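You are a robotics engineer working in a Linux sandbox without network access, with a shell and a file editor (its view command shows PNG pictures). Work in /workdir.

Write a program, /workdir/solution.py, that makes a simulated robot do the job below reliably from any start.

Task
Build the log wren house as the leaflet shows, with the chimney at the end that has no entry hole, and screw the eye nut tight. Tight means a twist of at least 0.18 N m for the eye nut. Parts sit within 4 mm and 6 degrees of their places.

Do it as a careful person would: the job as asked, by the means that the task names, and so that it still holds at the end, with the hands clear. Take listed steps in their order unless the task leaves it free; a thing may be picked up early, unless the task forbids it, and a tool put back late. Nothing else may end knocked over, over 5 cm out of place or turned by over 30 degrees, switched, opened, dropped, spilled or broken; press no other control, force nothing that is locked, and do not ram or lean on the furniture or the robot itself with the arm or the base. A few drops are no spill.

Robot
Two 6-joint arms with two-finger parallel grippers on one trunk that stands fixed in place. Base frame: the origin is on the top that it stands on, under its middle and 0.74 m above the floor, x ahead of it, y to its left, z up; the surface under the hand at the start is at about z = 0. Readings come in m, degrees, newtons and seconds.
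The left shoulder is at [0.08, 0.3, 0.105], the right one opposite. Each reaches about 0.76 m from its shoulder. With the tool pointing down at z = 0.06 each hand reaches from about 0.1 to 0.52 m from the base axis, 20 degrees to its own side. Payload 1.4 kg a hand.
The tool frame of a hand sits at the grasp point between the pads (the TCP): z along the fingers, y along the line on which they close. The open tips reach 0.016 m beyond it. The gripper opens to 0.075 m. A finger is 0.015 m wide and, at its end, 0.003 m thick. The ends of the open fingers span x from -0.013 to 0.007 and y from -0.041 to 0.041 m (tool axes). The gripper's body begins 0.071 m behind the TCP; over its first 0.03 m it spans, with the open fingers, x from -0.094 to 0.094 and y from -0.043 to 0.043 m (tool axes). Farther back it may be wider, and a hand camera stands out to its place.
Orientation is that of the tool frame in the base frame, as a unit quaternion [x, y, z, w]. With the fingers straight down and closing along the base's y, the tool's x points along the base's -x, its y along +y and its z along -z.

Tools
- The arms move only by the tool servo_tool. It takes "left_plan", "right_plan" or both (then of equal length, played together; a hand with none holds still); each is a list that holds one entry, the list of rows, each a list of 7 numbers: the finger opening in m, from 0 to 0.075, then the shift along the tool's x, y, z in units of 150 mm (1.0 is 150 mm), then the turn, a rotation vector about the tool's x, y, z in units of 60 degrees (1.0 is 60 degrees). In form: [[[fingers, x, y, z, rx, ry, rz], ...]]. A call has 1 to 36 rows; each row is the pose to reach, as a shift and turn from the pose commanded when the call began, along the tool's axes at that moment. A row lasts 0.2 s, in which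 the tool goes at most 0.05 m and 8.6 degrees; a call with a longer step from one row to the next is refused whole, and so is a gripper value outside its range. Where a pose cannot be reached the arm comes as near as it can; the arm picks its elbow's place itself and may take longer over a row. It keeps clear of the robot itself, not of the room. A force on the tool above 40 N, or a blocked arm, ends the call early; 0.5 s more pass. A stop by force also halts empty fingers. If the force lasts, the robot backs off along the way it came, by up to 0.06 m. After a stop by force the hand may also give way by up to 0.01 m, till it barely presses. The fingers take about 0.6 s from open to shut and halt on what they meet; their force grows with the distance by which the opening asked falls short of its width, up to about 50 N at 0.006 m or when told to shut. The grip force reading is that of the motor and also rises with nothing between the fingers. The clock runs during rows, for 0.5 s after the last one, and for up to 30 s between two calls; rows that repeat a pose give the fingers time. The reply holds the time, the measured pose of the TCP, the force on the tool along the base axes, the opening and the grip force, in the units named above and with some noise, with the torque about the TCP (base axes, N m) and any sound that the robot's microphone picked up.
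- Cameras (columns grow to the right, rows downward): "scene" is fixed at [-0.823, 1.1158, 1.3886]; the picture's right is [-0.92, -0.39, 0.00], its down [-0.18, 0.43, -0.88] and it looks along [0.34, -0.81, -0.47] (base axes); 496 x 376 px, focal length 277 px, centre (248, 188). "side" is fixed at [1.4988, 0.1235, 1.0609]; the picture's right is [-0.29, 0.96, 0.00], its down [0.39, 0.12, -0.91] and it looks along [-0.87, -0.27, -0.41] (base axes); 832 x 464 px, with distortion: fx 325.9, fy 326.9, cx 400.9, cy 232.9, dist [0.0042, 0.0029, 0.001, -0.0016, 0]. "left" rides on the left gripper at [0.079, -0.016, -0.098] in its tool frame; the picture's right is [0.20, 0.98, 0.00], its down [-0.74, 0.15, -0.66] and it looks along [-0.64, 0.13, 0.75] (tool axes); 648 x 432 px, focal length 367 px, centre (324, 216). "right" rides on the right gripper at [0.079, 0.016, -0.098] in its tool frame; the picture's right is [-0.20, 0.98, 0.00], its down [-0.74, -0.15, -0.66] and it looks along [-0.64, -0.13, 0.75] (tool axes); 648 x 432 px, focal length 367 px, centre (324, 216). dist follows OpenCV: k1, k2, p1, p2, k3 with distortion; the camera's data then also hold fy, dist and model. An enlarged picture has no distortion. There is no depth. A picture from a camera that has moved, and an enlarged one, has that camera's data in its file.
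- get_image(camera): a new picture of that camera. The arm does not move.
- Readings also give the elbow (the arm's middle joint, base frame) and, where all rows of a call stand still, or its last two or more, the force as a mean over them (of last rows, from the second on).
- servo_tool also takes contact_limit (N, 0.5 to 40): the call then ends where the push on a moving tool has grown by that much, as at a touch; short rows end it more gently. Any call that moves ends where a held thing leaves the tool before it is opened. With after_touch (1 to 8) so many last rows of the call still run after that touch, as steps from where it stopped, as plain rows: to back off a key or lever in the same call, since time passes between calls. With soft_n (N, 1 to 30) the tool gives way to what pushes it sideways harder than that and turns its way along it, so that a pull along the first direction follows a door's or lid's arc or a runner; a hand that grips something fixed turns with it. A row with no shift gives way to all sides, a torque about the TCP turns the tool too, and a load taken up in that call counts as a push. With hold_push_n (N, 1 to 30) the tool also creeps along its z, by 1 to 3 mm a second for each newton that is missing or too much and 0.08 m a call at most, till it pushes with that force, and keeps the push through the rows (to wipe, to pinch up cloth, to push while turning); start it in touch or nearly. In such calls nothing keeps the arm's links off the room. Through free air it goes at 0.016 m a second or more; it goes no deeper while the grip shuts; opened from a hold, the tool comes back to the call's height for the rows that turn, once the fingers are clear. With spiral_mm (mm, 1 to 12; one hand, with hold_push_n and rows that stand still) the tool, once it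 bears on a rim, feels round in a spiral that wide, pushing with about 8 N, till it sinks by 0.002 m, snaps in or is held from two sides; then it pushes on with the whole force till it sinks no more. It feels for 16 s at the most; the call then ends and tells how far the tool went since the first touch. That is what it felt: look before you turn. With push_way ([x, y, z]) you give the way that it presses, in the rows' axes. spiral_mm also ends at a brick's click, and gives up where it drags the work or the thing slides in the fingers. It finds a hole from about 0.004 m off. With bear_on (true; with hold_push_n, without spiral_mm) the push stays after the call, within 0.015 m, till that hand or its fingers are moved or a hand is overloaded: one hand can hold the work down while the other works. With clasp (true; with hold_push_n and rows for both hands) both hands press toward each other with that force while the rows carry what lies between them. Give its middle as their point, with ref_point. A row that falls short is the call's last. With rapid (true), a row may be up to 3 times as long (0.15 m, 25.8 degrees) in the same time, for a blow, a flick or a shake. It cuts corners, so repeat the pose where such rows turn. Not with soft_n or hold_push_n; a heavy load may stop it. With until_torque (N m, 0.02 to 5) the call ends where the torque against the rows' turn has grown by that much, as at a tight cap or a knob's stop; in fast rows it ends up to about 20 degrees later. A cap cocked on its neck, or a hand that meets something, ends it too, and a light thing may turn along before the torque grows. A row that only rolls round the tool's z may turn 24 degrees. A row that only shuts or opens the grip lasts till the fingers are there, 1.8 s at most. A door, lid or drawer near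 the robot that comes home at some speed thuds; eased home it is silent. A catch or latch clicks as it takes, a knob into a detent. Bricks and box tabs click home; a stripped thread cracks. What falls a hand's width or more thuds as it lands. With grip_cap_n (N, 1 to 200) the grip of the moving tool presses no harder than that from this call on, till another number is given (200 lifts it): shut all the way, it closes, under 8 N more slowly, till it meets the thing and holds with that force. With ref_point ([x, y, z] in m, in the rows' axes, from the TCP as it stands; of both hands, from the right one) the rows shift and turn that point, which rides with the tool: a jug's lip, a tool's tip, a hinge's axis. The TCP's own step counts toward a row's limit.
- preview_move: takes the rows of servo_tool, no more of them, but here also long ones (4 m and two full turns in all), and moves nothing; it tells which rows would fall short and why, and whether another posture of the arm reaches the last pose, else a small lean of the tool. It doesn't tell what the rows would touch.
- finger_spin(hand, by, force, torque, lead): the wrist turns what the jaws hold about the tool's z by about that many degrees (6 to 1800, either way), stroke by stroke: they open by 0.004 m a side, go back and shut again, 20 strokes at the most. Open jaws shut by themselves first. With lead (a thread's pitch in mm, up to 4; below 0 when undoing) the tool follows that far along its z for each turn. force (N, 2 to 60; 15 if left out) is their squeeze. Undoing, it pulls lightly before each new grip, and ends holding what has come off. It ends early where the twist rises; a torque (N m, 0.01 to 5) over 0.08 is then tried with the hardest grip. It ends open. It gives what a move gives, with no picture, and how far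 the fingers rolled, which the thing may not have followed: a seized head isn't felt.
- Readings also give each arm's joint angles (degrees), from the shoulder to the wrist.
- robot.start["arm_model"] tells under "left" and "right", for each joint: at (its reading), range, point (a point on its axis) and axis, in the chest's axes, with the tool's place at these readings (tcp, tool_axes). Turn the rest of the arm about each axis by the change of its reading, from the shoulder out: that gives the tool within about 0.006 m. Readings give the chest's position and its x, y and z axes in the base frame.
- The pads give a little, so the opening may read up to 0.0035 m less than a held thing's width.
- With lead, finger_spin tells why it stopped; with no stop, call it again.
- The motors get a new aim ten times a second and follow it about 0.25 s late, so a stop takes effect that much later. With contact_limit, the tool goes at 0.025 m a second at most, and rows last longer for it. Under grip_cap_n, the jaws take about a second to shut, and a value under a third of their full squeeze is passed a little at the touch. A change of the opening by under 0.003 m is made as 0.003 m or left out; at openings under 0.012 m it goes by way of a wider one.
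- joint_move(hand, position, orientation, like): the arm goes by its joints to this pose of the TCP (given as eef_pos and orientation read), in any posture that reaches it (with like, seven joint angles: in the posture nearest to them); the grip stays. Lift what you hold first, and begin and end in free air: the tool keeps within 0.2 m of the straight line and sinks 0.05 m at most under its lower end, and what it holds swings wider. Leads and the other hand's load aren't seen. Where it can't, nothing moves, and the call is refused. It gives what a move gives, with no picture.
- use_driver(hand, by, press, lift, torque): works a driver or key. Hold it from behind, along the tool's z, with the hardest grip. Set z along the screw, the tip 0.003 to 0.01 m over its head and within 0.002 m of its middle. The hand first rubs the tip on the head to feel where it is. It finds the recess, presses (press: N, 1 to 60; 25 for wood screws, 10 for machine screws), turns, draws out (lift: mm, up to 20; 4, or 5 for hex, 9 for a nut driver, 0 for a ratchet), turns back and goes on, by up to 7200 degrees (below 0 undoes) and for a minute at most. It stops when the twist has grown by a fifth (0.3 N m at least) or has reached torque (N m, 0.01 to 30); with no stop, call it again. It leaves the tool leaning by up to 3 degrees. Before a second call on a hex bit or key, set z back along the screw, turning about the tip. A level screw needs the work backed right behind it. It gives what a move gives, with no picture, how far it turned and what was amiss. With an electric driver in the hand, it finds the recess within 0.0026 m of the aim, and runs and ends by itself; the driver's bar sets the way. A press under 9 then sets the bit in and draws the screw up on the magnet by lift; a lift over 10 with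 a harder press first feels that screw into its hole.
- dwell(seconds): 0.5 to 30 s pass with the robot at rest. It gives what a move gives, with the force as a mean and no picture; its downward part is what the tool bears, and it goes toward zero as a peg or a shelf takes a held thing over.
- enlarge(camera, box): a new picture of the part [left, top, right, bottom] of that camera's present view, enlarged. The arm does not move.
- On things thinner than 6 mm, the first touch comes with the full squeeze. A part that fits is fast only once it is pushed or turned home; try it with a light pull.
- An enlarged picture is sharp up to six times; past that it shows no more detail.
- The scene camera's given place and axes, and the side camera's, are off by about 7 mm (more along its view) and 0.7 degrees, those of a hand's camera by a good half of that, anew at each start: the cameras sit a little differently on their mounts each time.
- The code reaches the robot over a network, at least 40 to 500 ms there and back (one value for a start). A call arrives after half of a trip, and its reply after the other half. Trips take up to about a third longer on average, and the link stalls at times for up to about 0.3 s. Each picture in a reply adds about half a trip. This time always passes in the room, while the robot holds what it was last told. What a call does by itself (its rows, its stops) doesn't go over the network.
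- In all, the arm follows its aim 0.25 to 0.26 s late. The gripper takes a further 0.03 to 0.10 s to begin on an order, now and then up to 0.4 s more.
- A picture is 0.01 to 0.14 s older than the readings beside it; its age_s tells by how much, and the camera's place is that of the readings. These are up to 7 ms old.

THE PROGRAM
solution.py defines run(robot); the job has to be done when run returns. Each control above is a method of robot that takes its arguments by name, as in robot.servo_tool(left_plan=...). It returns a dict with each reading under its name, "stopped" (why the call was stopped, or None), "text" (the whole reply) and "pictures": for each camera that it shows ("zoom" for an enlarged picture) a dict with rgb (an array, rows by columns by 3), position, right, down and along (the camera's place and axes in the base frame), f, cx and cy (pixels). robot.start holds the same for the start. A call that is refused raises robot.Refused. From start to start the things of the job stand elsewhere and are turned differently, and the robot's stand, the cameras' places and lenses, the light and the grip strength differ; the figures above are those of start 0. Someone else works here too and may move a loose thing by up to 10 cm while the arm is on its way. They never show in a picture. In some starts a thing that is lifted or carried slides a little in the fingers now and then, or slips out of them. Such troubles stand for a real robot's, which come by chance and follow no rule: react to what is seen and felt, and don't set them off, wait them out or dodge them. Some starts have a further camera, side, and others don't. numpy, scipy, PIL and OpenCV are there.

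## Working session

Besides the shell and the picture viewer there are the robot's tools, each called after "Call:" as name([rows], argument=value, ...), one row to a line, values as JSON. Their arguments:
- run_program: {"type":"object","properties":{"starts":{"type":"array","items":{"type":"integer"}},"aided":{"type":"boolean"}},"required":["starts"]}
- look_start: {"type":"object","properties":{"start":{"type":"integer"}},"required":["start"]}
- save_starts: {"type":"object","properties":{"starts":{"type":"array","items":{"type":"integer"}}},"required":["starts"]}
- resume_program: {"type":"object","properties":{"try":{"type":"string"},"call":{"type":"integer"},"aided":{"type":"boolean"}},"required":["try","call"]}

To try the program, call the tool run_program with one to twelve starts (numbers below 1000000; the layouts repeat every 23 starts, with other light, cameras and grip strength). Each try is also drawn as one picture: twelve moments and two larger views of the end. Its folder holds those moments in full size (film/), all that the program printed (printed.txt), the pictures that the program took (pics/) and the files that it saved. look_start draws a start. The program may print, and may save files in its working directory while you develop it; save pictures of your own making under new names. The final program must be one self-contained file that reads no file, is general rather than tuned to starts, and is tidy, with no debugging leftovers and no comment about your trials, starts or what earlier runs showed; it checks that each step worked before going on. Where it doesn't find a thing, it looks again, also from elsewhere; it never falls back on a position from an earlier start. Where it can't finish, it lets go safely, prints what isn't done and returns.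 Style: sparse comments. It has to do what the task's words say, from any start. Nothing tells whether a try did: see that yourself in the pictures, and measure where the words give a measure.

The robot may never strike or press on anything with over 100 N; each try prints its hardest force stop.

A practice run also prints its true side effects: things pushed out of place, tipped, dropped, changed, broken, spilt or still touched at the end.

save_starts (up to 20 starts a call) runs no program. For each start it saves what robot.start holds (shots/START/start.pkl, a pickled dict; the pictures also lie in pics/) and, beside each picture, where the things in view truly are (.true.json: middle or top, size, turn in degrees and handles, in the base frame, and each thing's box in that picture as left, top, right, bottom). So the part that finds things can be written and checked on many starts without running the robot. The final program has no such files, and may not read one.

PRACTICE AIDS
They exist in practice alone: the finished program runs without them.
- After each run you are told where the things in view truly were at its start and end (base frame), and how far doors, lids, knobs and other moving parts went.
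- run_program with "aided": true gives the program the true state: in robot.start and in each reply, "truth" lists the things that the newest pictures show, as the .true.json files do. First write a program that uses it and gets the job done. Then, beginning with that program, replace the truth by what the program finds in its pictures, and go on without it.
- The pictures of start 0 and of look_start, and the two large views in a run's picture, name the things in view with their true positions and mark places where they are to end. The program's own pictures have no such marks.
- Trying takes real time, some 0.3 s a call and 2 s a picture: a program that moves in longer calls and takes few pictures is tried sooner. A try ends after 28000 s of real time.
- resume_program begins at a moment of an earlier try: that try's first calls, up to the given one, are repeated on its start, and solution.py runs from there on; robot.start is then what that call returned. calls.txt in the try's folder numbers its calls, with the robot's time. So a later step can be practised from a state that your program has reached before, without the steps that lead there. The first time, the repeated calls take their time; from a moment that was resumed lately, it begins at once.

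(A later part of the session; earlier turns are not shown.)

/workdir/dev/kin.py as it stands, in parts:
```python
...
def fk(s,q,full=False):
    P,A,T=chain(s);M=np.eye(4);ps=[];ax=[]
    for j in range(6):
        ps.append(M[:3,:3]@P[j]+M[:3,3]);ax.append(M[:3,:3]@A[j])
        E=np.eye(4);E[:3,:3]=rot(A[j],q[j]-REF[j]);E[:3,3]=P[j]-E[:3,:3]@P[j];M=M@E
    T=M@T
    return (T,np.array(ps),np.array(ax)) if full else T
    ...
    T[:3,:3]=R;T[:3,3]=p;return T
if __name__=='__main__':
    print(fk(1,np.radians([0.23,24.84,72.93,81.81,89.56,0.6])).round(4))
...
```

```bash
cd /workdir; cat > dev/genviews.py <<'EOF'
import sys,pickle;sys.path.insert(0,'/workdir/dev')
from kin import *
rng=np.random.default_rng(0)
def camT(s):
    C=np.eye(4);r=np.array([.2*s,.98,0]);a=np.array([-.64,.13*s,.75]);r/=np.linalg.norm(r);a-=r*(a@r);a/=np.linalg.norm(a)
    C[:3,:3]=np.c_[r,np.cross(a,r),a];C[:3,3]=[.079,-.016*s,-.098];return C
body=np.array([[0,.045,.02],[0,-.045,.02],[.1,.03,-.09],[.1,-.03,-.09],[-.09,.06,-.08],[-.09,-.06,-.08],[0,.1,-.08],[0,-.1,-.08],[-.04,0,-.17]])
def safe(s,q,zmin=.09):
    T,p,a=fk(s,q,True)
    X=np.r_[body@T[:3,:3].T+T[:3,3],p[3:]-[0,0,.04]]
    if X[:,2].min()<zmin or X[:,0].max()>.57 or (s*X[:,1]).min()<-.1:return False
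    if ((np.hypot(X[:,0]-.33,X[:,1])<.11)&(X[:,2]<.23)).any():return False
    if (np.hypot(X[:,0]+.02,X[:,1])<.16).any():return False
    if (np.hypot(X[:,0]-.06,X[:,1]-.3*s)<.14).any():return False
    return True
out={}
for s in(1,-1):
    cur=np.radians([0,25,73,81,90,0]);L=[]
    while len(L)<45:
        q=rng.uniform(np.radians([-15,-30,20,20,35,-110]),np.radians([75,60,120,86,145,110]))
        if not safe(s,q):continue
        C=fk(s,q)@camT(s);d=C[:3,:3]@[0,-.25,1];d/=np.linalg.norm(d)
        if d[2]>-.6:continue
        P=C[:3,3]-d*C[2,3]/d[2]
        if not(.18<P[0]<.5 and -.1<s*P[1]<.3):continue
        if not all(safe(s,cur+(q-cur)*t) for t in np.linspace(0,1,20)):continue
        L.append(q);cur=q
        print(s,np.degrees(q).round(),C[:3,3].round(2),P.round(2))
    home=np.radians([0,25,73,81,90,0])
    while not all(safe(s,L[-1]+(home-L[-1])*t) for t in np.linspace(0,1,20)):L.pop()
    out[s]=L+[home]
pickle.dump(out,open('/workdir/dev/views.pkl','wb'))
EOF
python3 dev/genviews.py | head -30
cat > solution.py <<'EOF'
import sys,pickle;sys.path.insert(0,'/workdir/dev')
from kin import *
def run(robot):
    V=pickle.load(open('/workdir/dev/views.pkl','rb'));D=[]
    for s,h in((1,'left'),(-1,'right')):
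        for q in V[s]:
            T=fk(s,q)
            try: r=robot.joint_move(hand=h,position=T[:3,3].tolist(),orientation=Ro.from_matrix(T[:3,:3]).as_quat().tolist(),like=np.insert(np.degrees(q),2,0).tolist())
            except robot.Refused as e:
                print('refused',e);continue
            r0=r
            r=robot.dwell(seconds=.7)
            p=robot.get_image(camera=h)['pictures'][h]
            print(h,np.degrees(q).round(1),r0[h+'_joint angles'],r[h+'_joint angles'],r['clock'],r0['stopped'])
            D.append(dict(s=s,cmd=q,r0=r0,r=r,p=p))
    pickle.dump(D,open('data.pkl','wb'))
EOF
```

```text
1 [ -3.  -2.  92.  79.  73. -57.] [0.27 0.38 0.25] [0.44 0.18 0.  ]
1 [ 27.  -1.  93.  76.  70. -76.] [0.33 0.26 0.23] [ 0.32 -0.02  0.  ]
1 [  25.   13.   75.   65.   78. -102.] [0.48 0.23 0.29] [ 0.5  -0.07  0.  ]
1 [-2. 34. 76. 84. 36. 48.] [0.41 0.19 0.28] [0.42 0.04 0.  ]
1 [ 7. -8. 97. 73. 83. 51.] [0.25 0.16 0.29] [0.43 0.24 0.  ]
1 [11. -9. 94. 79. 56. 47.] [0.2  0.15 0.35] [ 0.39  0.04 -0.  ]
1 [ -1.  -0.  94.  60.  38. 103.] [0.38 0.18 0.41] [ 0.49 -0.03  0.  ]
1 [ 10. -13. 118.  66.  83. 100.] [0.3  0.13 0.24] [0.31 0.2  0.  ]
1 [-13.  15. 106.  69.  45.  62.] [0.36 0.24 0.25] [0.37 0.15 0.  ]
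1 [-11.  21.  71.  80.  43. 103.] [0.49 0.25 0.37] [0.49 0.11 0.  ]
1 [ -5.  19.  82.  81.  53. 106.] [0.47 0.2  0.31] [0.4  0.13 0.  ]
1 [ -5. -20. 109.  69.  56.  46.] [0.2  0.19 0.32] [0.45 0.14 0.  ]
1 [12. -2. 86. 75. 61. 36.] [0.23 0.16 0.33] [0.49 0.04 0.  ]
1 [ 17.   2.  96.  83.  95. -71.] [0.3  0.35 0.26] [0.33 0.25 0.  ]
1 [-1. 31. 71. 79. 74. 60.] [0.42 0.18 0.23] [0.45 0.22 0.  ]
1 [-6. 18. 77. 85. 69. 11.] [0.3  0.26 0.27] [0.43 0.23 0.  ]
1 [ 20. -17. 107.  68.  71.  39.] [0.16 0.15 0.29] [0.39 0.08 0.  ]
1 [-1.  8. 95. 80. 78. 24.] [0.26 0.23 0.25] [0.34 0.25 0.  ]
1 [ 2.  5. 97. 80. 41. 13.] [0.23 0.21 0.29] [ 0.38 -0.    0.  ]
1 [ -9.   3. 105.  75.  48. 108.] [0.41 0.22 0.3 ] [0.34 0.12 0.  ]
1 [ 29.  11.  73.  83.  89. -75.] [0.37 0.25 0.3 ] [0.42 0.05 0.  ]
1 [  18.  -12.   97.   71.   69. -106.] [0.37 0.29 0.29] [ 0.37 -0.06  0.  ]
1 [ -5.  -4. 111.  52.  78.  38.] [0.28 0.22 0.21] [0.44 0.28 0.  ]
1 [  3.   3. 103.  65.  58.  67.] [0.32 0.15 0.28] [0.39 0.12 0.  ]
1 [-1. -5. 98. 71. 41. 91.] [0.33 0.17 0.4 ] [0.41 0.01 0.  ]
1 [  3.  -5. 106.  72.  63.  72.] [0.29 0.15 0.3 ] [0.34 0.15 0.  ]
1 [-11. -11.  90.  80.  57.  63.] [0.26 0.2  0.39] [0.49 0.19 0.  ]
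1 [ 25.  10.  77.  85.  82. -70.] [0.35 0.27 0.28] [0.38 0.06 0.  ]
1 [  36.  -12.   91.   69.   85. -108.] [0.37 0.22 0.35] [ 0.37 -0.1   0.  ]
1 [  9. -12.  94.  77.  78. -95.] [0.33 0.37 0.3 ] [0.42 0.09 0.  ]
```

Call:
run_program(starts=[1,2,6])

```text
start 1: the program ran to its end; ended at 302 s after 276 calls; force stops 0; side effects: none; picture: runs/005_start1/film.png
truly, at the start (base frame, m): notched log middle [0.155, 0.242, 0.011], turned -105.0 degrees; notched log middle [0.271, 0.212, 0.011], turned -100.0 degrees; notched log middle [0.322, 0.227, 0.011], turned -90.0 degrees; notched log middle [0.376, 0.213, 0.011], turned -86.0 degrees; notched log middle [0.149, -0.119, 0.011], turned 66.0 degrees; notched log middle [0.43, 0.221, 0.011], turned -91.0 degrees; notched log middle [0.485, 0.241, 0.011], turned -101.0 degrees; notched log middle [0.267, -0.157, 0.011], turned -107.0 degrees; notched log middle [0.479, -0.209, 0.011], turned -82.0 degrees; notched log middle [0.329, -0.159, 0.011], turned -91.0 degrees; notched log middle [0.377, -0.158, 0.011], turned -84.0 degrees; notched log middle [0.429, -0.195, 0.011], turned -89.0 degrees; entry gable middle [0.568, 0.364, 0.035], turned -78.0 degrees; plain gable middle [0.472, 0.022, 0.035], turned -76.0 degrees; roof board middle [0.299, 0.388, 0.011], turned -95.0 degrees; roof board middle [0.224, -0.323, 0.011], turned 87.0 degrees
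truly, at the end (base frame, m): notched log middle [0.155, 0.242, 0.011], turned -105.0 degrees; notched log middle [0.271, 0.212, 0.011], turned -100.0 degrees; notched log middle [0.322, 0.227, 0.011], turned -90.0 degrees; notched log middle [0.376, 0.213, 0.011], turned -86.0 degrees; notched log middle [0.149, -0.119, 0.011], turned 66.0 degrees; notched log middle [0.43, 0.221, 0.011], turned -91.0 degrees; notched log middle [0.485, 0.241, 0.011], turned -101.0 degrees; notched log middle [0.267, -0.157, 0.011], turned -107.0 degrees; notched log middle [0.479, -0.209, 0.011], turned -82.0 degrees; notched log middle [0.329, -0.159, 0.011], turned -91.0 degrees; notched log middle [0.377, -0.158, 0.011], turned -84.0 degrees; notched log middle [0.429, -0.195, 0.011], turned -89.0 degrees; entry gable middle [0.568, 0.364, 0.035], turned -78.0 degrees; plain gable middle [0.472, 0.022, 0.035], turned -76.0 degrees; roof board middle [0.299, 0.388, 0.011], turned -95.0 degrees; roof board middle [0.224, -0.323, 0.011], turned 87.0 degrees
  -12.6 107.5  62.   99.4 -99.8] [10.9, -12.2, 0.0, 107.1, 63.3, 98.7, -96.7] [11.0, -12.4, 0.0, 107.3, 62.5, 99.0, -99.3] 244.8 None
right [ 20.2  27.9  65.2  84.6  69.7 -62.8] [20.3, 28.0, 0.0, 64.9, 83.3, 71.3, -64.6] [20.3, 28.0, 0.0, 65.2, 84.2, 70.3, -63.2] 248.0 None
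right [   6.2   -5.2   95.5   82.6   67.6 -102.9] [6.4, -4.9, 0.0, 95.2, 83.5, 68.5, -100.5] [6.3, -5.0, 0.0, 95.4, 83.0, 68.3, -102.4] 251.2 None
right [-6.6 10.3 92.9 80.7 66.4 -5. ] [-6.5, 9.9, 0.0, 93.2, 80.7, 67.2, -8.2] [-6.7, 10.3, 0.0, 92.9, 80.8, 66.7, -5.7] 254.6 None
right [ 29.2   8.3  89.9  69.1  84.3 -39.5] [29.1, 8.6, 0.0, 90.0, 69.9, 82.9, -37.6] [29.2, 8.4, 0.0, 90.0, 69.5, 83.9, -39.2] 257.7 None
right [-10.8  21.7  92.3  79.9  43.3  56. ] [-10.7, 21.3, 0.0, 92.4, 79.0, 45.5, 52.7] [-10.8, 21.4, 0.0, 92.4, 79.5, 44.0, 55.4] 261.1 None
right [ 10.1 -10.6  91.2  80.2  94.8 -72. ] [10.0, -10.5, 0.0, 91.3, 79.8, 93.2, -69.0] [10.0, -10.6, 0.0, 91.3, 79.8, 94.3, -71.6] 264.7 None
right [ 58.4  -0.9  80.8  83.  102.8 -51.6] [58.2, -1.0, 0.0, 81.0, 82.4, 101.7, -52.7] [58.4, -0.9, 0.0, 80.9, 82.6, 102.3, -52.0] 268.1 None
right [ 54.2  -6.6  86.   82.5 119.5 -53.2] [54.4, -6.5, 0.0, 85.9, 82.6, 117.3, -52.7] [54.4, -6.5, 0.0, 86.0, 82.6, 118.9, -52.9] 271.0 None
right [ 9.1  9.7 88.9 71.9 76.1 24.8] [9.4, 9.7, 0.0, 88.5, 72.8, 78.4, 21.8] [9.1, 9.8, 0.0, 88.5, 72.7, 76.7, 24.3] 274.3 None
right [ 27.4  -8.9 103.7  66.4 105.  -21.5] [27.3, -8.4, 0.0, 103.4, 67.5, 102.7, -18.1] [27.4, -8.8, 0.0, 103.7, 66.9, 104.6, -21.0] 277.3 None
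right [  12.2   -3.3  110.7   67.3   99.7 -106.7] [12.2, -3.5, 0.0, 110.6, 67.0, 100.4, -103.3] [12.2, -3.5, 0.0, 110.6, 67.0, 100.1, -106.0] 280.6 None
right [ 9.  20.2 60.1 85.2 45.2 98.7] [9.1, 20.0, 0.0, 60.2, 84.5, 46.4, 96.3] [9.1, 20.0, 0.0, 60.2, 84.7, 46.0, 98.2] 284.6 None
right [ 38.9   6.5  67.5  73.9  75.3 102.4] [38.8, 6.8, 0.0, 67.2, 75.1, 73.0, 101.7] [38.9, 6.8, 0.0, 67.2, 74.6, 74.8, 102.0] 287.6 None
right [  23.8   -5.6   74.    83.    89.2 -100.5] [24.0, -5.4, 0.0, 73.8, 82.5, 88.7, -97.9] [24.0, -5.4, 0.0, 73.8, 82.6, 88.9, -99.8] 291.7 None
right [ 17.8  24.5  63.5  81.5  86.9 -69.6] [17.8, 24.3, 0.0, 63.7, 81.4, 87.5, -71.7] [17.8, 24.4, 0.0, 63.6, 81.4, 87.4, -70.0] 294.8 None
right [ 1.2  4.9 94.2 84.  59.6 75.8] [1.3, 5.0, 0.0, 94.2, 83.9, 60.7, 72.8] [1.3, 5.0, 0.0, 94.2, 83.9, 60.2, 75.2] 298.4 None
right [ 0. 25. 73. 81. 90.  0.] [0.0, 25.0, 0.0, 72.8, 81.1, 88.4, 3.3] [0.1, 25.1, 0.0, 72.7, 81.1, 89.6, 0.5] 301.6 None

start 2: the program ran to its end; ended at 240 s after 276 calls; force stops 0; side effects: none; picture: runs/005_start2/film.png
truly, at the start (base frame, m): notched log middle [0.163, 0.134, 0.011], turned 90.0 degrees; notched log middle [0.207, 0.133, 0.011], turned -86.0 degrees; notched log middle [0.28, 0.175, 0.011], turned -109.0 degrees; notched log middle [0.353, 0.168, 0.011], turned -89.0 degrees; notched log middle [0.099, -0.14, 0.011], turned -20.0 degrees; notched log middle [0.419, 0.16, 0.011], turned -96.0 degrees; notched log middle [0.516, 0.02, 0.011], turned 96.0 degrees; notched log middle [0.207, -0.283, 0.011], turned 81.0 degrees; notched log middle [0.494, -0.161, 0.011], turned -101.0 degrees; notched log middle [0.308, -0.215, 0.011], turned -90.0 degrees; notched log middle [0.374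, -0.207, 0.011], turned -94.0 degrees; notched log middle [0.421, -0.223, 0.011], turned -88.0 degrees; entry gable middle [0.528, 0.283, 0.035], turned 64.0 degrees; plain gable middle [0.588, 0.103, 0.035], turned 78.0 degrees; roof board middle [0.373, 0.326, 0.011], turned -90.0 degrees; roof board middle [0.385, -0.387, 0.011], turned -86.0 degrees
truly, at the end (base frame, m): notched log middle [0.163, 0.134, 0.011], turned 90.0 degrees; notched log middle [0.207, 0.133, 0.011], turned -86.0 degrees; notched log middle [0.28, 0.175, 0.011], turned -109.0 degrees; notched log middle [0.353, 0.168, 0.011], turned -89.0 degrees; notched log middle [0.099, -0.14, 0.011], turned -20.0 degrees; notched log middle [0.419, 0.16, 0.011], turned -96.0 degrees; notched log middle [0.516, 0.02, 0.011], turned 96.0 degrees; notched log middle [0.207, -0.283, 0.011], turned 81.0 degrees; notched log middle [0.494, -0.161, 0.011], turned -101.0 degrees; notched log middle [0.308, -0.215, 0.011], turned -90.0 degrees; notched log middle [0.374, -0.207, 0.011], turned -94.0 degrees; notched log middle [0.421, -0.223, 0.011], turned -88.0 degrees; entry gable middle [0.528, 0.283, 0.035], turned 64.0 degrees; plain gable middle [0.588, 0.103, 0.035], turned 78.0 degrees; roof board middle [0.373, 0.326, 0.011], turned -90.0 degrees; roof board middle [0.385, -0.387, 0.011], turned -86.0 degrees
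-12.6 107.5  62.   99.4 -99.8] [10.9, -12.4, 0.0, 107.4, 63.2, 98.6, -96.6] [10.9, -12.5, 0.0, 107.4, 62.6, 98.7, -99.4] 194.6 None
right [ 20.2  27.9  65.2  84.6  69.7 -62.8] [20.1, 27.7, 0.0, 65.4, 83.1, 71.2, -64.9] [20.2, 27.8, 0.0, 65.2, 84.4, 70.1, -63.6] 197.2 None
right [   6.2   -5.2   95.5   82.6   67.6 -102.9] [6.2, -4.7, 0.0, 94.9, 83.2, 68.4, -100.3] [6.1, -4.9, 0.0, 95.2, 83.2, 68.1, -102.4] 199.7 None
right [-6.6 10.3 92.9 80.7 66.4 -5. ] [-6.7, 10.1, 0.0, 93.1, 81.0, 66.9, -8.4] [-6.7, 10.2, 0.0, 93.0, 81.0, 66.8, -5.7] 202.4 None
right [ 29.2   8.3  89.9  69.1  84.3 -39.5] [29.0, 8.3, 0.0, 90.2, 69.8, 82.7, -37.5] [29.2, 8.3, 0.0, 90.2, 69.3, 83.7, -39.0] 204.9 None
right [-10.8  21.7  92.3  79.9  43.3  56. ] [-10.7, 21.7, 0.0, 92.1, 79.2, 45.5, 52.5] [-10.8, 21.7, 0.0, 92.1, 79.7, 44.1, 55.2] 207.6 None
right [ 10.1 -10.6  91.2  80.2  94.8 -72. ] [10.1, -10.4, 0.0, 91.2, 79.7, 93.3, -68.9] [10.1, -10.4, 0.0, 91.2, 79.7, 94.2, -71.6] 210.5 None
right [ 58.4  -0.9  80.8  83.  102.8 -51.6] [58.4, -1.2, 0.0, 81.4, 82.1, 101.9, -52.6] [58.4, -1.0, 0.0, 80.9, 82.6, 102.5, -52.0] 213.1 None
right [ 54.2  -6.6  86.   82.5 119.5 -53.2] [54.3, -6.4, 0.0, 85.7, 82.5, 117.3, -52.4] [54.3, -6.5, 0.0, 85.8, 82.5, 118.8, -52.6] 215.3 None
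right [ 9.1  9.7 88.9 71.9 76.1 24.8] [9.3, 9.6, 0.0, 88.8, 72.6, 78.5, 21.5] [9.2, 9.6, 0.0, 88.9, 72.2, 76.7, 24.4] 218.0 None
right [ 27.4  -8.9 103.7  66.4 105.  -21.5] [27.3, -8.7, 0.0, 103.6, 67.5, 102.6, -18.1] [27.3, -8.8, 0.0, 103.7, 66.7, 104.3, -21.0] 220.3 None
right [  12.2   -3.3  110.7   67.3   99.7 -106.7] [12.2, -3.2, 0.0, 110.3, 67.2, 100.4, -103.3] [12.2, -3.3, 0.0, 110.5, 67.2, 100.1, -106.3] 223.0 None
right [ 9.  20.2 60.1 85.2 45.2 98.7] [9.1, 20.0, 0.0, 60.2, 84.5, 46.6, 96.2] [9.1, 20.1, 0.0, 60.1, 84.7, 46.0, 98.3] 226.3 None
right [ 38.9   6.5  67.5  73.9  75.3 102.4] [38.7, 6.7, 0.0, 67.3, 75.1, 72.7, 101.8] [38.9, 6.5, 0.0, 67.7, 74.2, 74.8, 101.9] 228.8 None
right [  23.8   -5.6   74.    83.    89.2 -100.5] [23.9, -5.5, 0.0, 74.0, 82.3, 88.7, -97.9] [23.9, -5.5, 0.0, 74.0, 82.4, 88.7, -100.2] 232.1 None
right [ 17.8  24.5  63.5  81.5  86.9 -69.6] [17.7, 24.0, 0.0, 64.0, 81.5, 87.5, -72.0] [17.8, 24.3, 0.0, 63.6, 81.5, 87.4, -70.1] 234.6 None
right [ 1.2  4.9 94.2 84.  59.6 75.8] [1.3, 5.1, 0.0, 94.0, 83.8, 60.9, 72.7] [1.2, 5.1, 0.0, 94.3, 84.0, 60.2, 75.2] 237.6 None
right [ 0. 25. 73. 81. 90.  0.] [0.0, 24.7, 0.0, 73.2, 81.1, 88.4, 3.6] [0.0, 25.0, 0.0, 72.9, 81.1, 89.5, 0.5] 240.2 None

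start 6: the program ran to its end; ended at 270 s after 276 calls; force stops 0; side effects: none; picture: runs/005_start6/film.png
truly, at the start (base frame, m): notched log middle [0.114, 0.121, 0.011], turned 178.0 degrees; notched log middle [0.261, 0.168, 0.011], turned -70.0 degrees; notched log middle [0.33, 0.158, 0.011], turned -89.0 degrees; notched log middle [0.384, 0.169, 0.011], turned -89.0 degrees; notched log middle [0.135, -0.198, 0.011], turned -94.0 degrees; notched log middle [0.433, 0.159, 0.011], turned -87.0 degrees; notched log middle [0.487, 0.15, 0.011], turned -88.0 degrees; notched log middle [0.213, -0.204, 0.011], turned -92.0 degrees; notched log middle [0.582, -0.264, 0.011], turned 144.0 degrees; notched log middle [0.329, -0.207, 0.011], turned -88.0 degrees; notched log middle [0.378, -0.219, 0.011], turned -84.0 degrees; notched log middle [0.478, -0.226, 0.011], turned -86.0 degrees; entry gable middle [0.53, 0.056, 0.035], turned 88.0 degrees; plain gable middle [0.481, -0.026, 0.035], turned -86.0 degrees; roof board middle [0.386, 0.323, 0.011], turned -89.0 degrees; roof board middle [0.317, -0.378, 0.011], turned -91.0 degrees
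truly, at the end (base frame, m): notched log middle [0.114, 0.121, 0.011], turned 178.0 degrees; notched log middle [0.261, 0.168, 0.011], turned -70.0 degrees; notched log middle [0.33, 0.158, 0.011], turned -89.0 degrees; notched log middle [0.384, 0.169, 0.011], turned -89.0 degrees; notched log middle [0.135, -0.198, 0.011], turned -94.0 degrees; notched log middle [0.433, 0.159, 0.011], turned -87.0 degrees; notched log middle [0.487, 0.15, 0.011], turned -88.0 degrees; notched log middle [0.213, -0.204, 0.011], turned -92.0 degrees; notched log middle [0.582, -0.264, 0.011], turned 144.0 degrees; notched log middle [0.329, -0.207, 0.011], turned -88.0 degrees; notched log middle [0.378, -0.219, 0.011], turned -84.0 degrees; notched log middle [0.478, -0.226, 0.011], turned -86.0 degrees; entry gable middle [0.53, 0.056, 0.035], turned 88.0 degrees; plain gable middle [0.481, -0.026, 0.035], turned -86.0 degrees; roof board middle [0.386, 0.323, 0.011], turned -89.0 degrees; roof board middle [0.317, -0.378, 0.011], turned -91.0 degrees
 -12.6 107.5  62.   99.4 -99.8] [11.0, -12.5, 0.0, 107.4, 63.1, 98.8, -96.6] [10.9, -12.5, 0.0, 107.4, 62.6, 98.9, -99.6] 218.7 None
right [ 20.2  27.9  65.2  84.6  69.7 -62.8] [20.2, 27.5, 0.0, 65.7, 82.9, 71.2, -64.6] [20.2, 27.6, 0.0, 65.4, 84.3, 70.2, -63.3] 221.6 None
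right [   6.2   -5.2   95.5   82.6   67.6 -102.9] [6.1, -5.0, 0.0, 95.3, 83.5, 68.4, -100.6] [6.1, -5.1, 0.0, 95.5, 83.0, 68.1, -102.6] 224.4 None
right [-6.6 10.3 92.9 80.7 66.4 -5. ] [-6.5, 10.2, 0.0, 92.9, 81.1, 67.2, -8.3] [-6.5, 10.3, 0.0, 92.8, 81.1, 67.1, -5.5] 227.4 None
right [ 29.2   8.3  89.9  69.1  84.3 -39.5] [28.9, 8.5, 0.0, 89.8, 70.1, 82.6, -37.7] [29.2, 8.5, 0.0, 89.7, 69.8, 83.7, -39.1] 230.2 None
right [-10.8  21.7  92.3  79.9  43.3  56. ] [-10.7, 21.5, 0.0, 92.3, 79.0, 45.4, 52.7] [-10.8, 21.5, 0.0, 92.3, 79.3, 44.2, 55.7] 233.2 None
right [ 10.1 -10.6  91.2  80.2  94.8 -72. ] [10.1, -10.4, 0.0, 91.1, 79.8, 93.4, -69.0] [10.0, -10.4, 0.0, 91.0, 79.9, 94.3, -71.4] 236.5 None
right [ 58.4  -0.9  80.8  83.  102.8 -51.6] [58.3, -1.3, 0.0, 81.3, 82.1, 101.8, -52.6] [58.5, -1.2, 0.0, 81.2, 82.3, 102.4, -51.9] 239.5 None
right [ 54.2  -6.6  86.   82.5 119.5 -53.2] [54.2, -6.1, 0.0, 85.4, 82.5, 117.3, -52.5] [54.3, -6.7, 0.0, 86.2, 82.5, 118.9, -52.8] 242.0 None
right [ 9.1  9.7 88.9 71.9 76.1 24.8] [9.2, 9.5, 0.0, 88.7, 72.6, 78.1, 21.6] [9.1, 9.5, 0.0, 89.1, 72.2, 76.5, 24.4] 244.9 None
right [ 27.4  -8.9 103.7  66.4 105.  -21.5] [27.3, -8.5, 0.0, 103.3, 67.8, 102.7, -18.0] [27.3, -8.7, 0.0, 103.5, 67.0, 104.3, -21.1] 247.6 None
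right [  12.2   -3.3  110.7   67.3   99.7 -106.7] [12.2, -3.5, 0.0, 110.5, 67.0, 100.3, -103.3] [12.3, -3.4, 0.0, 110.6, 67.0, 100.1, -106.3] 250.6 None
right [ 9.  20.2 60.1 85.2 45.2 98.7] [9.1, 20.1, 0.0, 60.0, 84.6, 46.5, 96.0] [9.1, 20.2, 0.0, 59.9, 85.1, 45.9, 98.3] 254.3 None
right [ 38.9   6.5  67.5  73.9  75.3 102.4] [38.7, 6.7, 0.0, 67.5, 75.0, 72.7, 101.6] [38.8, 6.6, 0.0, 67.5, 74.5, 74.6, 101.9] 257.1 None
right [  23.8   -5.6   74.    83.    89.2 -100.5] [23.7, -5.3, 0.0, 73.5, 82.5, 88.5, -97.9] [23.8, -5.4, 0.0, 73.8, 82.5, 88.9, -99.9] 260.7 None
right [ 17.8  24.5  63.5  81.5  86.9 -69.6] [17.8, 24.1, 0.0, 64.1, 81.5, 87.6, -71.7] [17.7, 24.3, 0.0, 63.6, 81.5, 87.3, -70.0] 263.5 None
right [ 1.2  4.9 94.2 84.  59.6 75.8] [1.2, 5.2, 0.0, 94.0, 83.9, 60.7, 72.8] [1.2, 5.2, 0.0, 94.0, 84.0, 60.3, 75.2] 266.8 None
right [ 0. 25. 73. 81. 90.  0.] [0.2, 24.7, 0.0, 73.3, 81.2, 88.7, 3.5] [0.1, 24.9, 0.0, 73.0, 81.2, 89.7, 0.5] 269.7 None
```

```bash
cd /workdir; ls -la --time-style=full-iso runs/005_start*/data.pkl runs/005_start*/solution.py; cat > dev/sheet.py <<'EOF'
import sys,numpy as np,cv2
def sheet(ims,path,cols=3,scale=1.0,labels=None):
    h=max(i.shape[0] for i in ims);w=max(i.shape[1] for i in ims)
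    rows=(len(ims)+cols-1)//cols
    W=np.zeros((rows*h,cols*w,3),np.uint8)
    for k,im in enumerate(ims):
        im=np.ascontiguousarray(im).copy()
        if im.ndim==2: im=np.dstack([im]*3)
        if labels is not None: cv2.putText(im,str(labels[k]),(5,22),0,.7,(0,255,255),2)
        W[(k//cols)*h:(k//cols)*h+im.shape[0],(k%cols)*w:(k%cols)*w+im.shape[1]]=im
    if scale!=1: W=cv2.resize(W,None,fx=scale,fy=scale,interpolation=cv2.INTER_AREA if scale<1 else cv2.INTER_CUBIC)
    cv2.imwrite(path,W[...,::-1])
if __name__=='__main__':
    import os
    out,cols,scale=sys.argv[1],int(sys.argv[2]),float(sys.argv[3])
    fs=sys.argv[4:]
    sheet([cv2.imread(f)[...,::-1] for f in fs],out,cols,scale,[os.path.basename(f)[:-4] for f in fs])
EOF
python3 -c "
import sys,pickle;sys.path.insert(0,'dev')
from sheet import *
D=pickle.load(open('runs/005_start1/data.pkl','rb'))
k=[1,3,5,7,16,18,21,23,28]
sheet([D[i]['p']['rgb'] for i in k],'v/a.png',3,1,k)
"
```

```text
-rw-r--r-- 1 agent agent 77646750 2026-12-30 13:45:14.031414393 +0000 runs/005_start1/data.pkl
-rw-r--r-- 1 agent agent      799 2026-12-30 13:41:12.342157684 +0000 runs/005_start1/solution.py
-rw-r--r-- 1 agent agent 77647737 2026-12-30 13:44:37.535412648 +0000 runs/005_start2/data.pkl
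-rw-r--r-- 1 agent agent      799 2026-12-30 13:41:12.403312175 +0000 runs/005_start2/solution.py
-rw-r--r-- 1 agent agent 77634483 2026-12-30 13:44:50.539413270 +0000 runs/005_start6/data.pkl
-rw-r--r-- 1 agent agent      799 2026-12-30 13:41:12.232469061 +0000 runs/005_start6/solution.py
```

View /workdir/v/a.png

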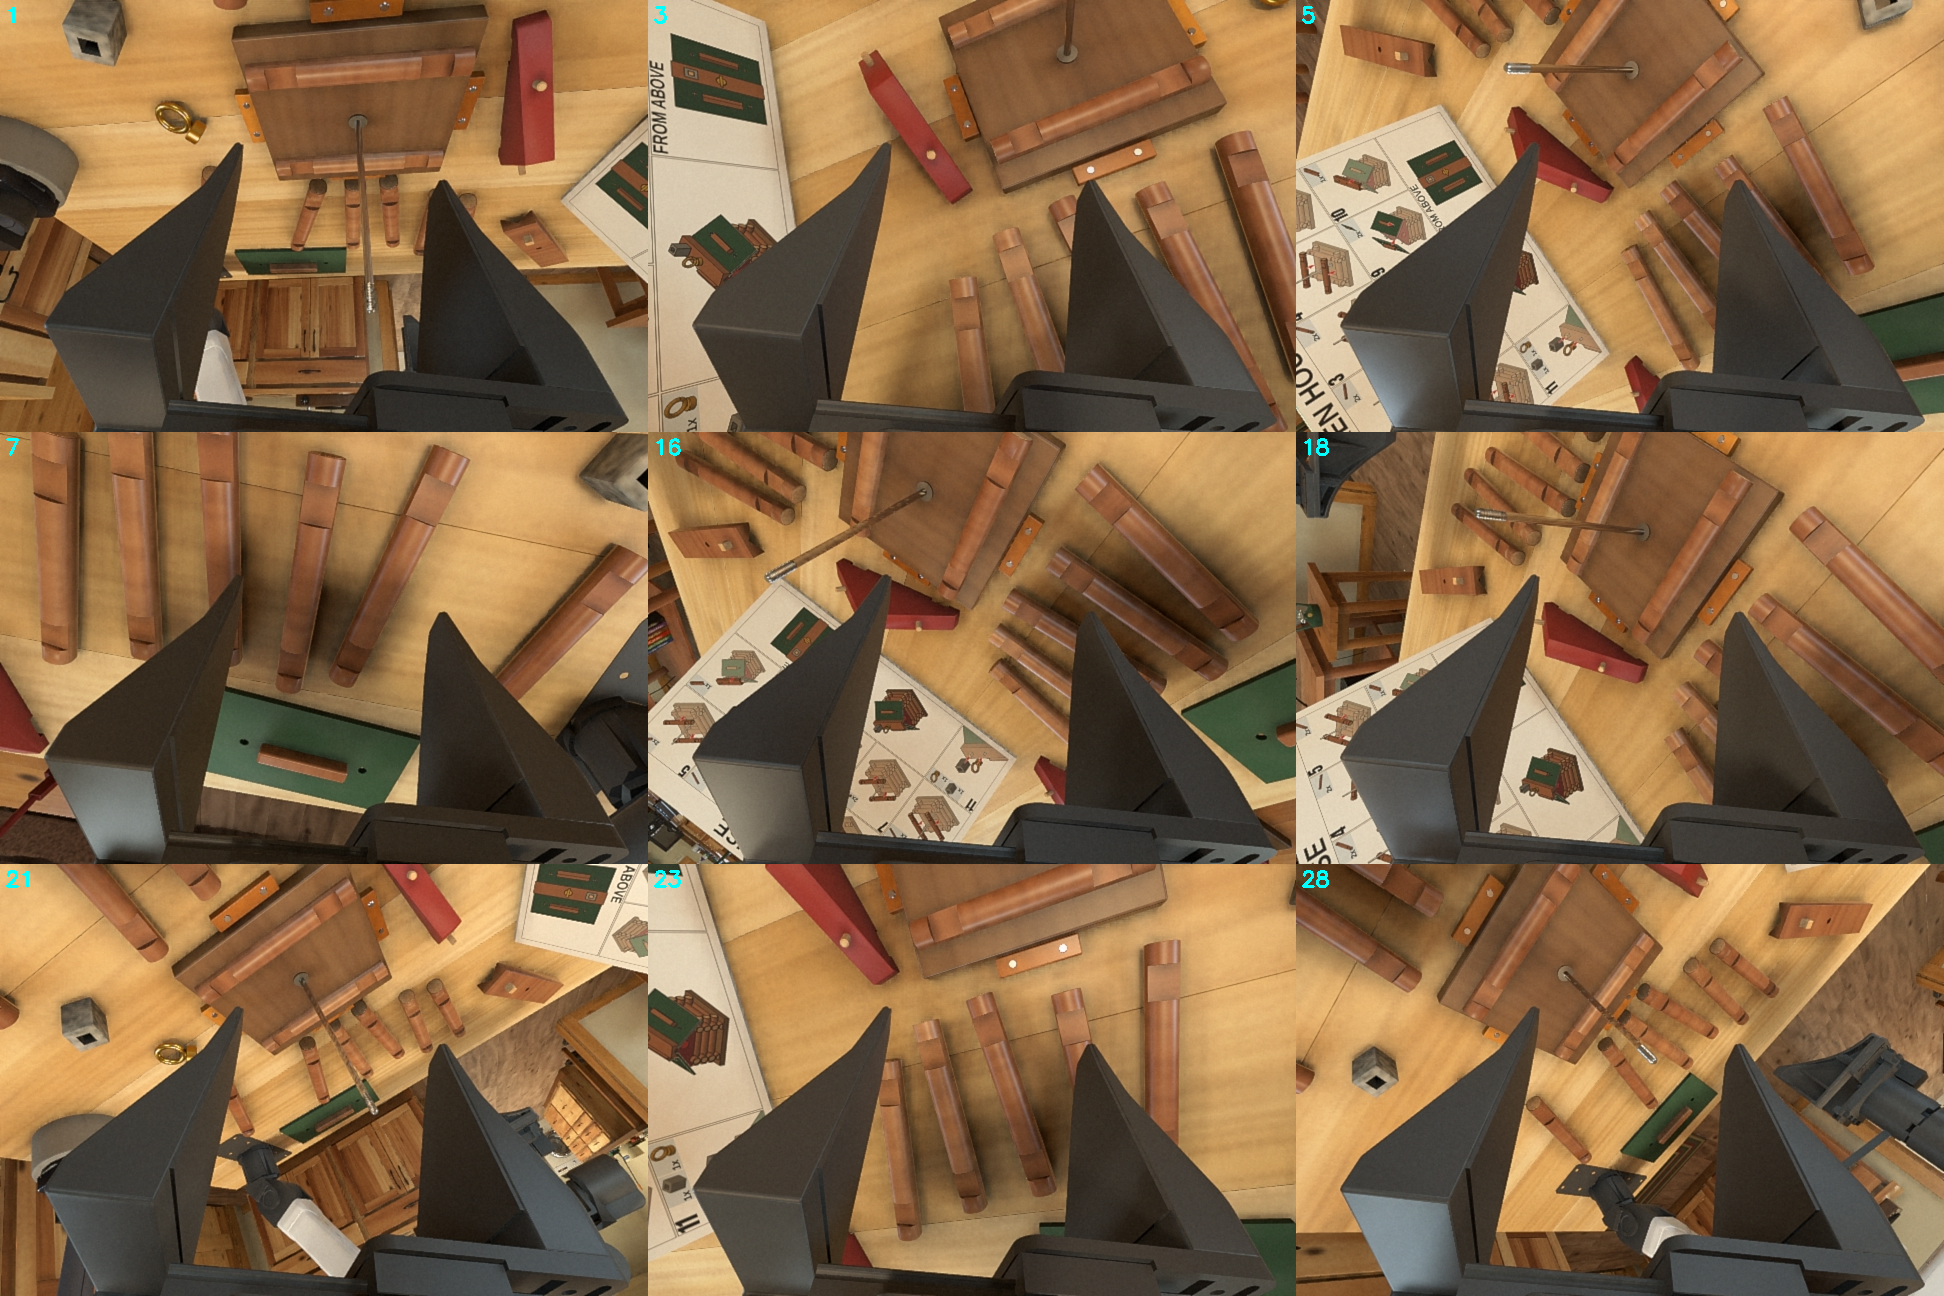

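```bash
cd /workdir; cat > dev/sfm.py <<'EOF'
import sys,pickle,numpy as np,cv2,time
sys.path.insert(0,'/workdir/dev')
from kin import *
import scipy.sparse as sp, scipy.sparse.linalg as spl
run=sys.argv[1]
D=pickle.load(open(f'{run}/data.pkl','rb'))
masks={}
for s in(1,-1):
    st=np.array([d['p']['rgb'] for d in D if d['s']==s])
    med=np.median(st.max(3),0);m=(med<100).astype(np.uint8)
    m=cv2.morphologyEx(m,cv2.MORPH_OPEN,np.ones((3,3)));m=cv2.dilate(m,np.ones((17,17)));masks[s]=(1-m)*255
sift=cv2.SIFT_create(1500,contrastThreshold=.008,edgeThreshold=12,enable_precise_upscale=True)
K=[];Ds=[];Rs=[];Cs=[]
for d in D:
    g=cv2.cvtColor(d['p']['rgb'],cv2.COLOR_RGB2GRAY)
    k,de=sift.detectAndCompute(g,masks[d['s']].astype(np.uint8))
    de=np.sqrt(de/de.sum(1,keepdims=True))
    p=d['p'];K.append((np.array([x.pt for x in k])+.5-[p['cx'],p['cy']])/p['f']);Ds.append(de)
    Rs.append(Ro.from_matrix(np.c_[p['right'],p['down'],p['along']]).as_matrix());Cs.append(p['position'])
Rs=np.array(Rs);Cs=np.array(Cs);N=len(D);f=366.9
print(np.mean([len(k) for k in K]))
M={}
for i in range(N):
    for j in range(i):
        S=Ds[i]@Ds[j].T;a=S.argmax(1);b=S.argmax(0)
        d=np.sqrt(np.maximum(0,2-2*np.partition(S,-2,1)[:,-2:]))
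        ii=np.where((b[a]==np.arange(len(a)))&(d[:,1]<.85*d[:,0]))[0];jj=a[ii]
        if len(ii)<12:continue
        u=np.c_[K[i][ii],np.ones(len(ii))]@Rs[i].T;v=np.c_[K[j][jj],np.ones(len(ii))]@Rs[j].T
        u/=np.linalg.norm(u,axis=1)[:,None];v/=np.linalg.norm(v,axis=1)[:,None]
        n=np.cross(u,v);dist=abs(n@(Cs[i]-Cs[j]))/np.linalg.norm(n,axis=1)
        ok=dist<.05;ii=ii[ok];jj=jj[ok]
        if len(ii)<12:continue
        E,inl=cv2.findEssentialMat(K[i][ii],K[j][jj],np.eye(3),cv2.RANSAC,.999,1/f)
        if E is None or inl.sum()<14:continue
        inl=inl.ravel()>0;M[i,j]=(ii[inl],jj[inl])
par={}
def find(x):
    while par.setdefault(x,x)!=x: par[x]=par[par[x]];x=par[x]
    return x
for(i,j),(ii,jj)in M.items():
    for a,b in zip(ii,jj):par[find((i,a))]=find((j,b))
tr={}
for x in list(par):tr.setdefault(find(x),[]).append(x)
tr=[t for t in tr.values() if len(t)>=3 and len({i for i,_ in t})>=len(t)*.8]
X=[];obs=[]
for t in tr:
    A=np.zeros((3,3));b=np.zeros(3)
    for i,k in t:
        u=Rs[i]@np.r_[K[i][k],1];u/=np.linalg.norm(u);P=np.eye(3)-np.outer(u,u);A+=P;b+=P@Cs[i]
    if np.linalg.eigvalsh(A)[0]<.02:continue
    x=np.linalg.solve(A,b)
    if np.linalg.norm(x-[.35,0,0])>.7 or any((x-Cs[i])@Rs[i][:,2]<.05 for i,_ in t):continue
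    for i,k in t:obs.append((i,len(X),*K[i][k]))
    X.append(x)
X=np.array(X);obs=np.array(obs);ci=obs[:,0].astype(int);pi=obs[:,1].astype(int);uv=obs[:,2:]
print(len(M),len(X),len(obs))
R=Rs.copy();C=Cs.copy()
def skew(v):
    S=np.zeros(v.shape[:-1]+(3,3));S[...,0,1]=-v[...,2];S[...,0,2]=v[...,1];S[...,1,2]=-v[...,0];return S-np.swapaxes(S,-1,-2)
for it,sg in enumerate([20]*3+[8]*3+[3]*4+[1]*8+[.6]*10):
    d=X[pi]-C[ci];Rt=np.swapaxes(R[ci],1,2);c=np.einsum('nij,nj->ni',Rt,d);c[:,2]=np.maximum(c[:,2],.02)
    r=(c[:,:2]/c[:,2:]-uv)*f;e=np.linalg.norm(r,axis=1);w=1/(1+(e/sg)**2)
    Jp=np.zeros((len(c),2,3));Jp[:,0,0]=Jp[:,1,1]=f/c[:,2];Jp[:,:,2]=-f*c[:,:2]/c[:,2:]**2
    JX=Jp@Rt;Jc=np.concatenate([-JX,JX@skew(d)],2)
    Jall=np.concatenate([Jc,JX],2)*w[:,None,None]
    cols=np.concatenate([ci[:,None]*6+np.arange(6),6*N+pi[:,None]*3+np.arange(3)],1)
    J=sp.csr_matrix((Jall.ravel(),(np.repeat(np.arange(2*len(c)),9),np.repeat(cols[:,None],2,1).ravel())),shape=(2*len(c),6*N+3*len(X)))
    wp=np.r_[np.tile([1/.03]*3+[1/.2]*3,N),np.full(3*len(X),1/.05)]**2
    rp=np.r_[np.c_[C-Cs,Ro.from_matrix(R@np.swapaxes(Rs,1,2)).as_rotvec()].ravel(),np.zeros(3*len(X))]
    H=(J.T@J+sp.diags(wp)).tocsc();g=J.T@(r*w[:,None]).ravel()+wp*rp
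    n=6*N;Hp=H[n:,n:].tobsr((3,3));Hp.sort_indices();Hi=sp.bsr_matrix((np.linalg.inv(Hp.data),Hp.indices,Hp.indptr));B=H[:n,n:]
    dc=-np.linalg.solve((H[:n,:n]-B@Hi@B.T).toarray(),g[:n]-B@(Hi@g[n:]));dp=-Hi@(g[n:]+B.T@dc)
    dc=dc.reshape(-1,6);C+=dc[:,:3];R=Ro.from_rotvec(dc[:,3:]).as_matrix()@R;X+=dp.reshape(-1,3)
print('median',np.median(e),(e<1).mean())
cnt=np.bincount(ci[e<1],minlength=N);print(cnt)
pickle.dump(dict(R=R,C=C,X=X,cnt=cnt,good=np.bincount(pi[e<1],minlength=len(X)),s=[d['s'] for d in D],q=[np.delete(d['r'][('left','right')[d['s']<0]+'_joint angles'],2) for d in D],cmd=[d['cmd'] for d in D],Rs=Rs,Cs=Cs,tcp=[d['r'][('left','right')[d['s']<0]+'_eef_pos'] for d in D],quat=[d['r'][('left','right')[d['s']<0]+'_orientation'] for d in D]),open(f'{run}/sfm.pkl','wb'))
for i in range(0,N,6):print(i,cnt[i],((C[i]-Cs[i])*1e3).round(1),np.degrees(Ro.from_matrix(R[i]@Rs[i].T).as_rotvec()).round(1))
EOF
time python3 dev/sfm.py runs/005_start1
```

```text
1097.7608695652175
1535 3359 19964
median 0.39660172074333894 0.6553796834301743
[137 110 151 176 143 172 248  15 103 199  92 187 173  83  41 145 118 109
  96 116 223 142 123 157 233  98 185 183 103 223 146  89  48 207 165  18
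 248 219  51  62 123  78  29 147 169 101  62 142 185 211 137  55 229 151
  96 203  70 163 135  87 199 139 189 171  84 172 182 207 223 226 135  90
 132 160 126 105 153  94 140 149 204 170 204 155 127  80 242 156 223 116
 137  84]
0 137 [ 1.3 -5.4  5.1] [ 0.8  1.3 -2.6]
6 248 [ 5.6 -3.  -4.2] [ 1.5 -0.1 -1.3]
12 173 [ 2.2 -2.1 -0.4] [ 1.9  0.1 -1.9]
18 96 [ 7.5 -1.6  3.4] [ 0.7 -0.2 -1.7]
24 233 [ 5.1 -3.4 -3.6] [ 1.3 -0.1 -1.7]
30 146 [ 5.7 -4.   4.8] [ 0.5  0.3 -2.1]
36 248 [ 6.3 -3.8  2.7] [ 0.9  0.  -1.7]
42 29 [-0.4 -4.2  1.5] [ 0.5  0.5 -2.5]
48 185 [7.5 3.3 6.3] [-2.6 -1.9  3.6]
54 96 [-11.    0.8  -3.7] [-2.5 -0.2  3.8]
60 199 [-12.    3.1  -4.9] [-1.5 -3.3  2.6]
66 182 [1.8 7.  6.9] [-3.6 -1.6  3. ]
72 132 [ 1.1 -2.3  2.7] [-2.1 -0.1  3.4]
78 140 [ 7.8 -2.5  4.3] [-1.6 -1.2  4.2]
84 127 [ 2.5 -2.9  5.1] [-2.4  0.2  3.6]
90 137 [-11.5   3.2   1. ] [-0.  -2.6  3.9]
real	2m59.378s
user	5m20.583s
sys	0m0.502s
```

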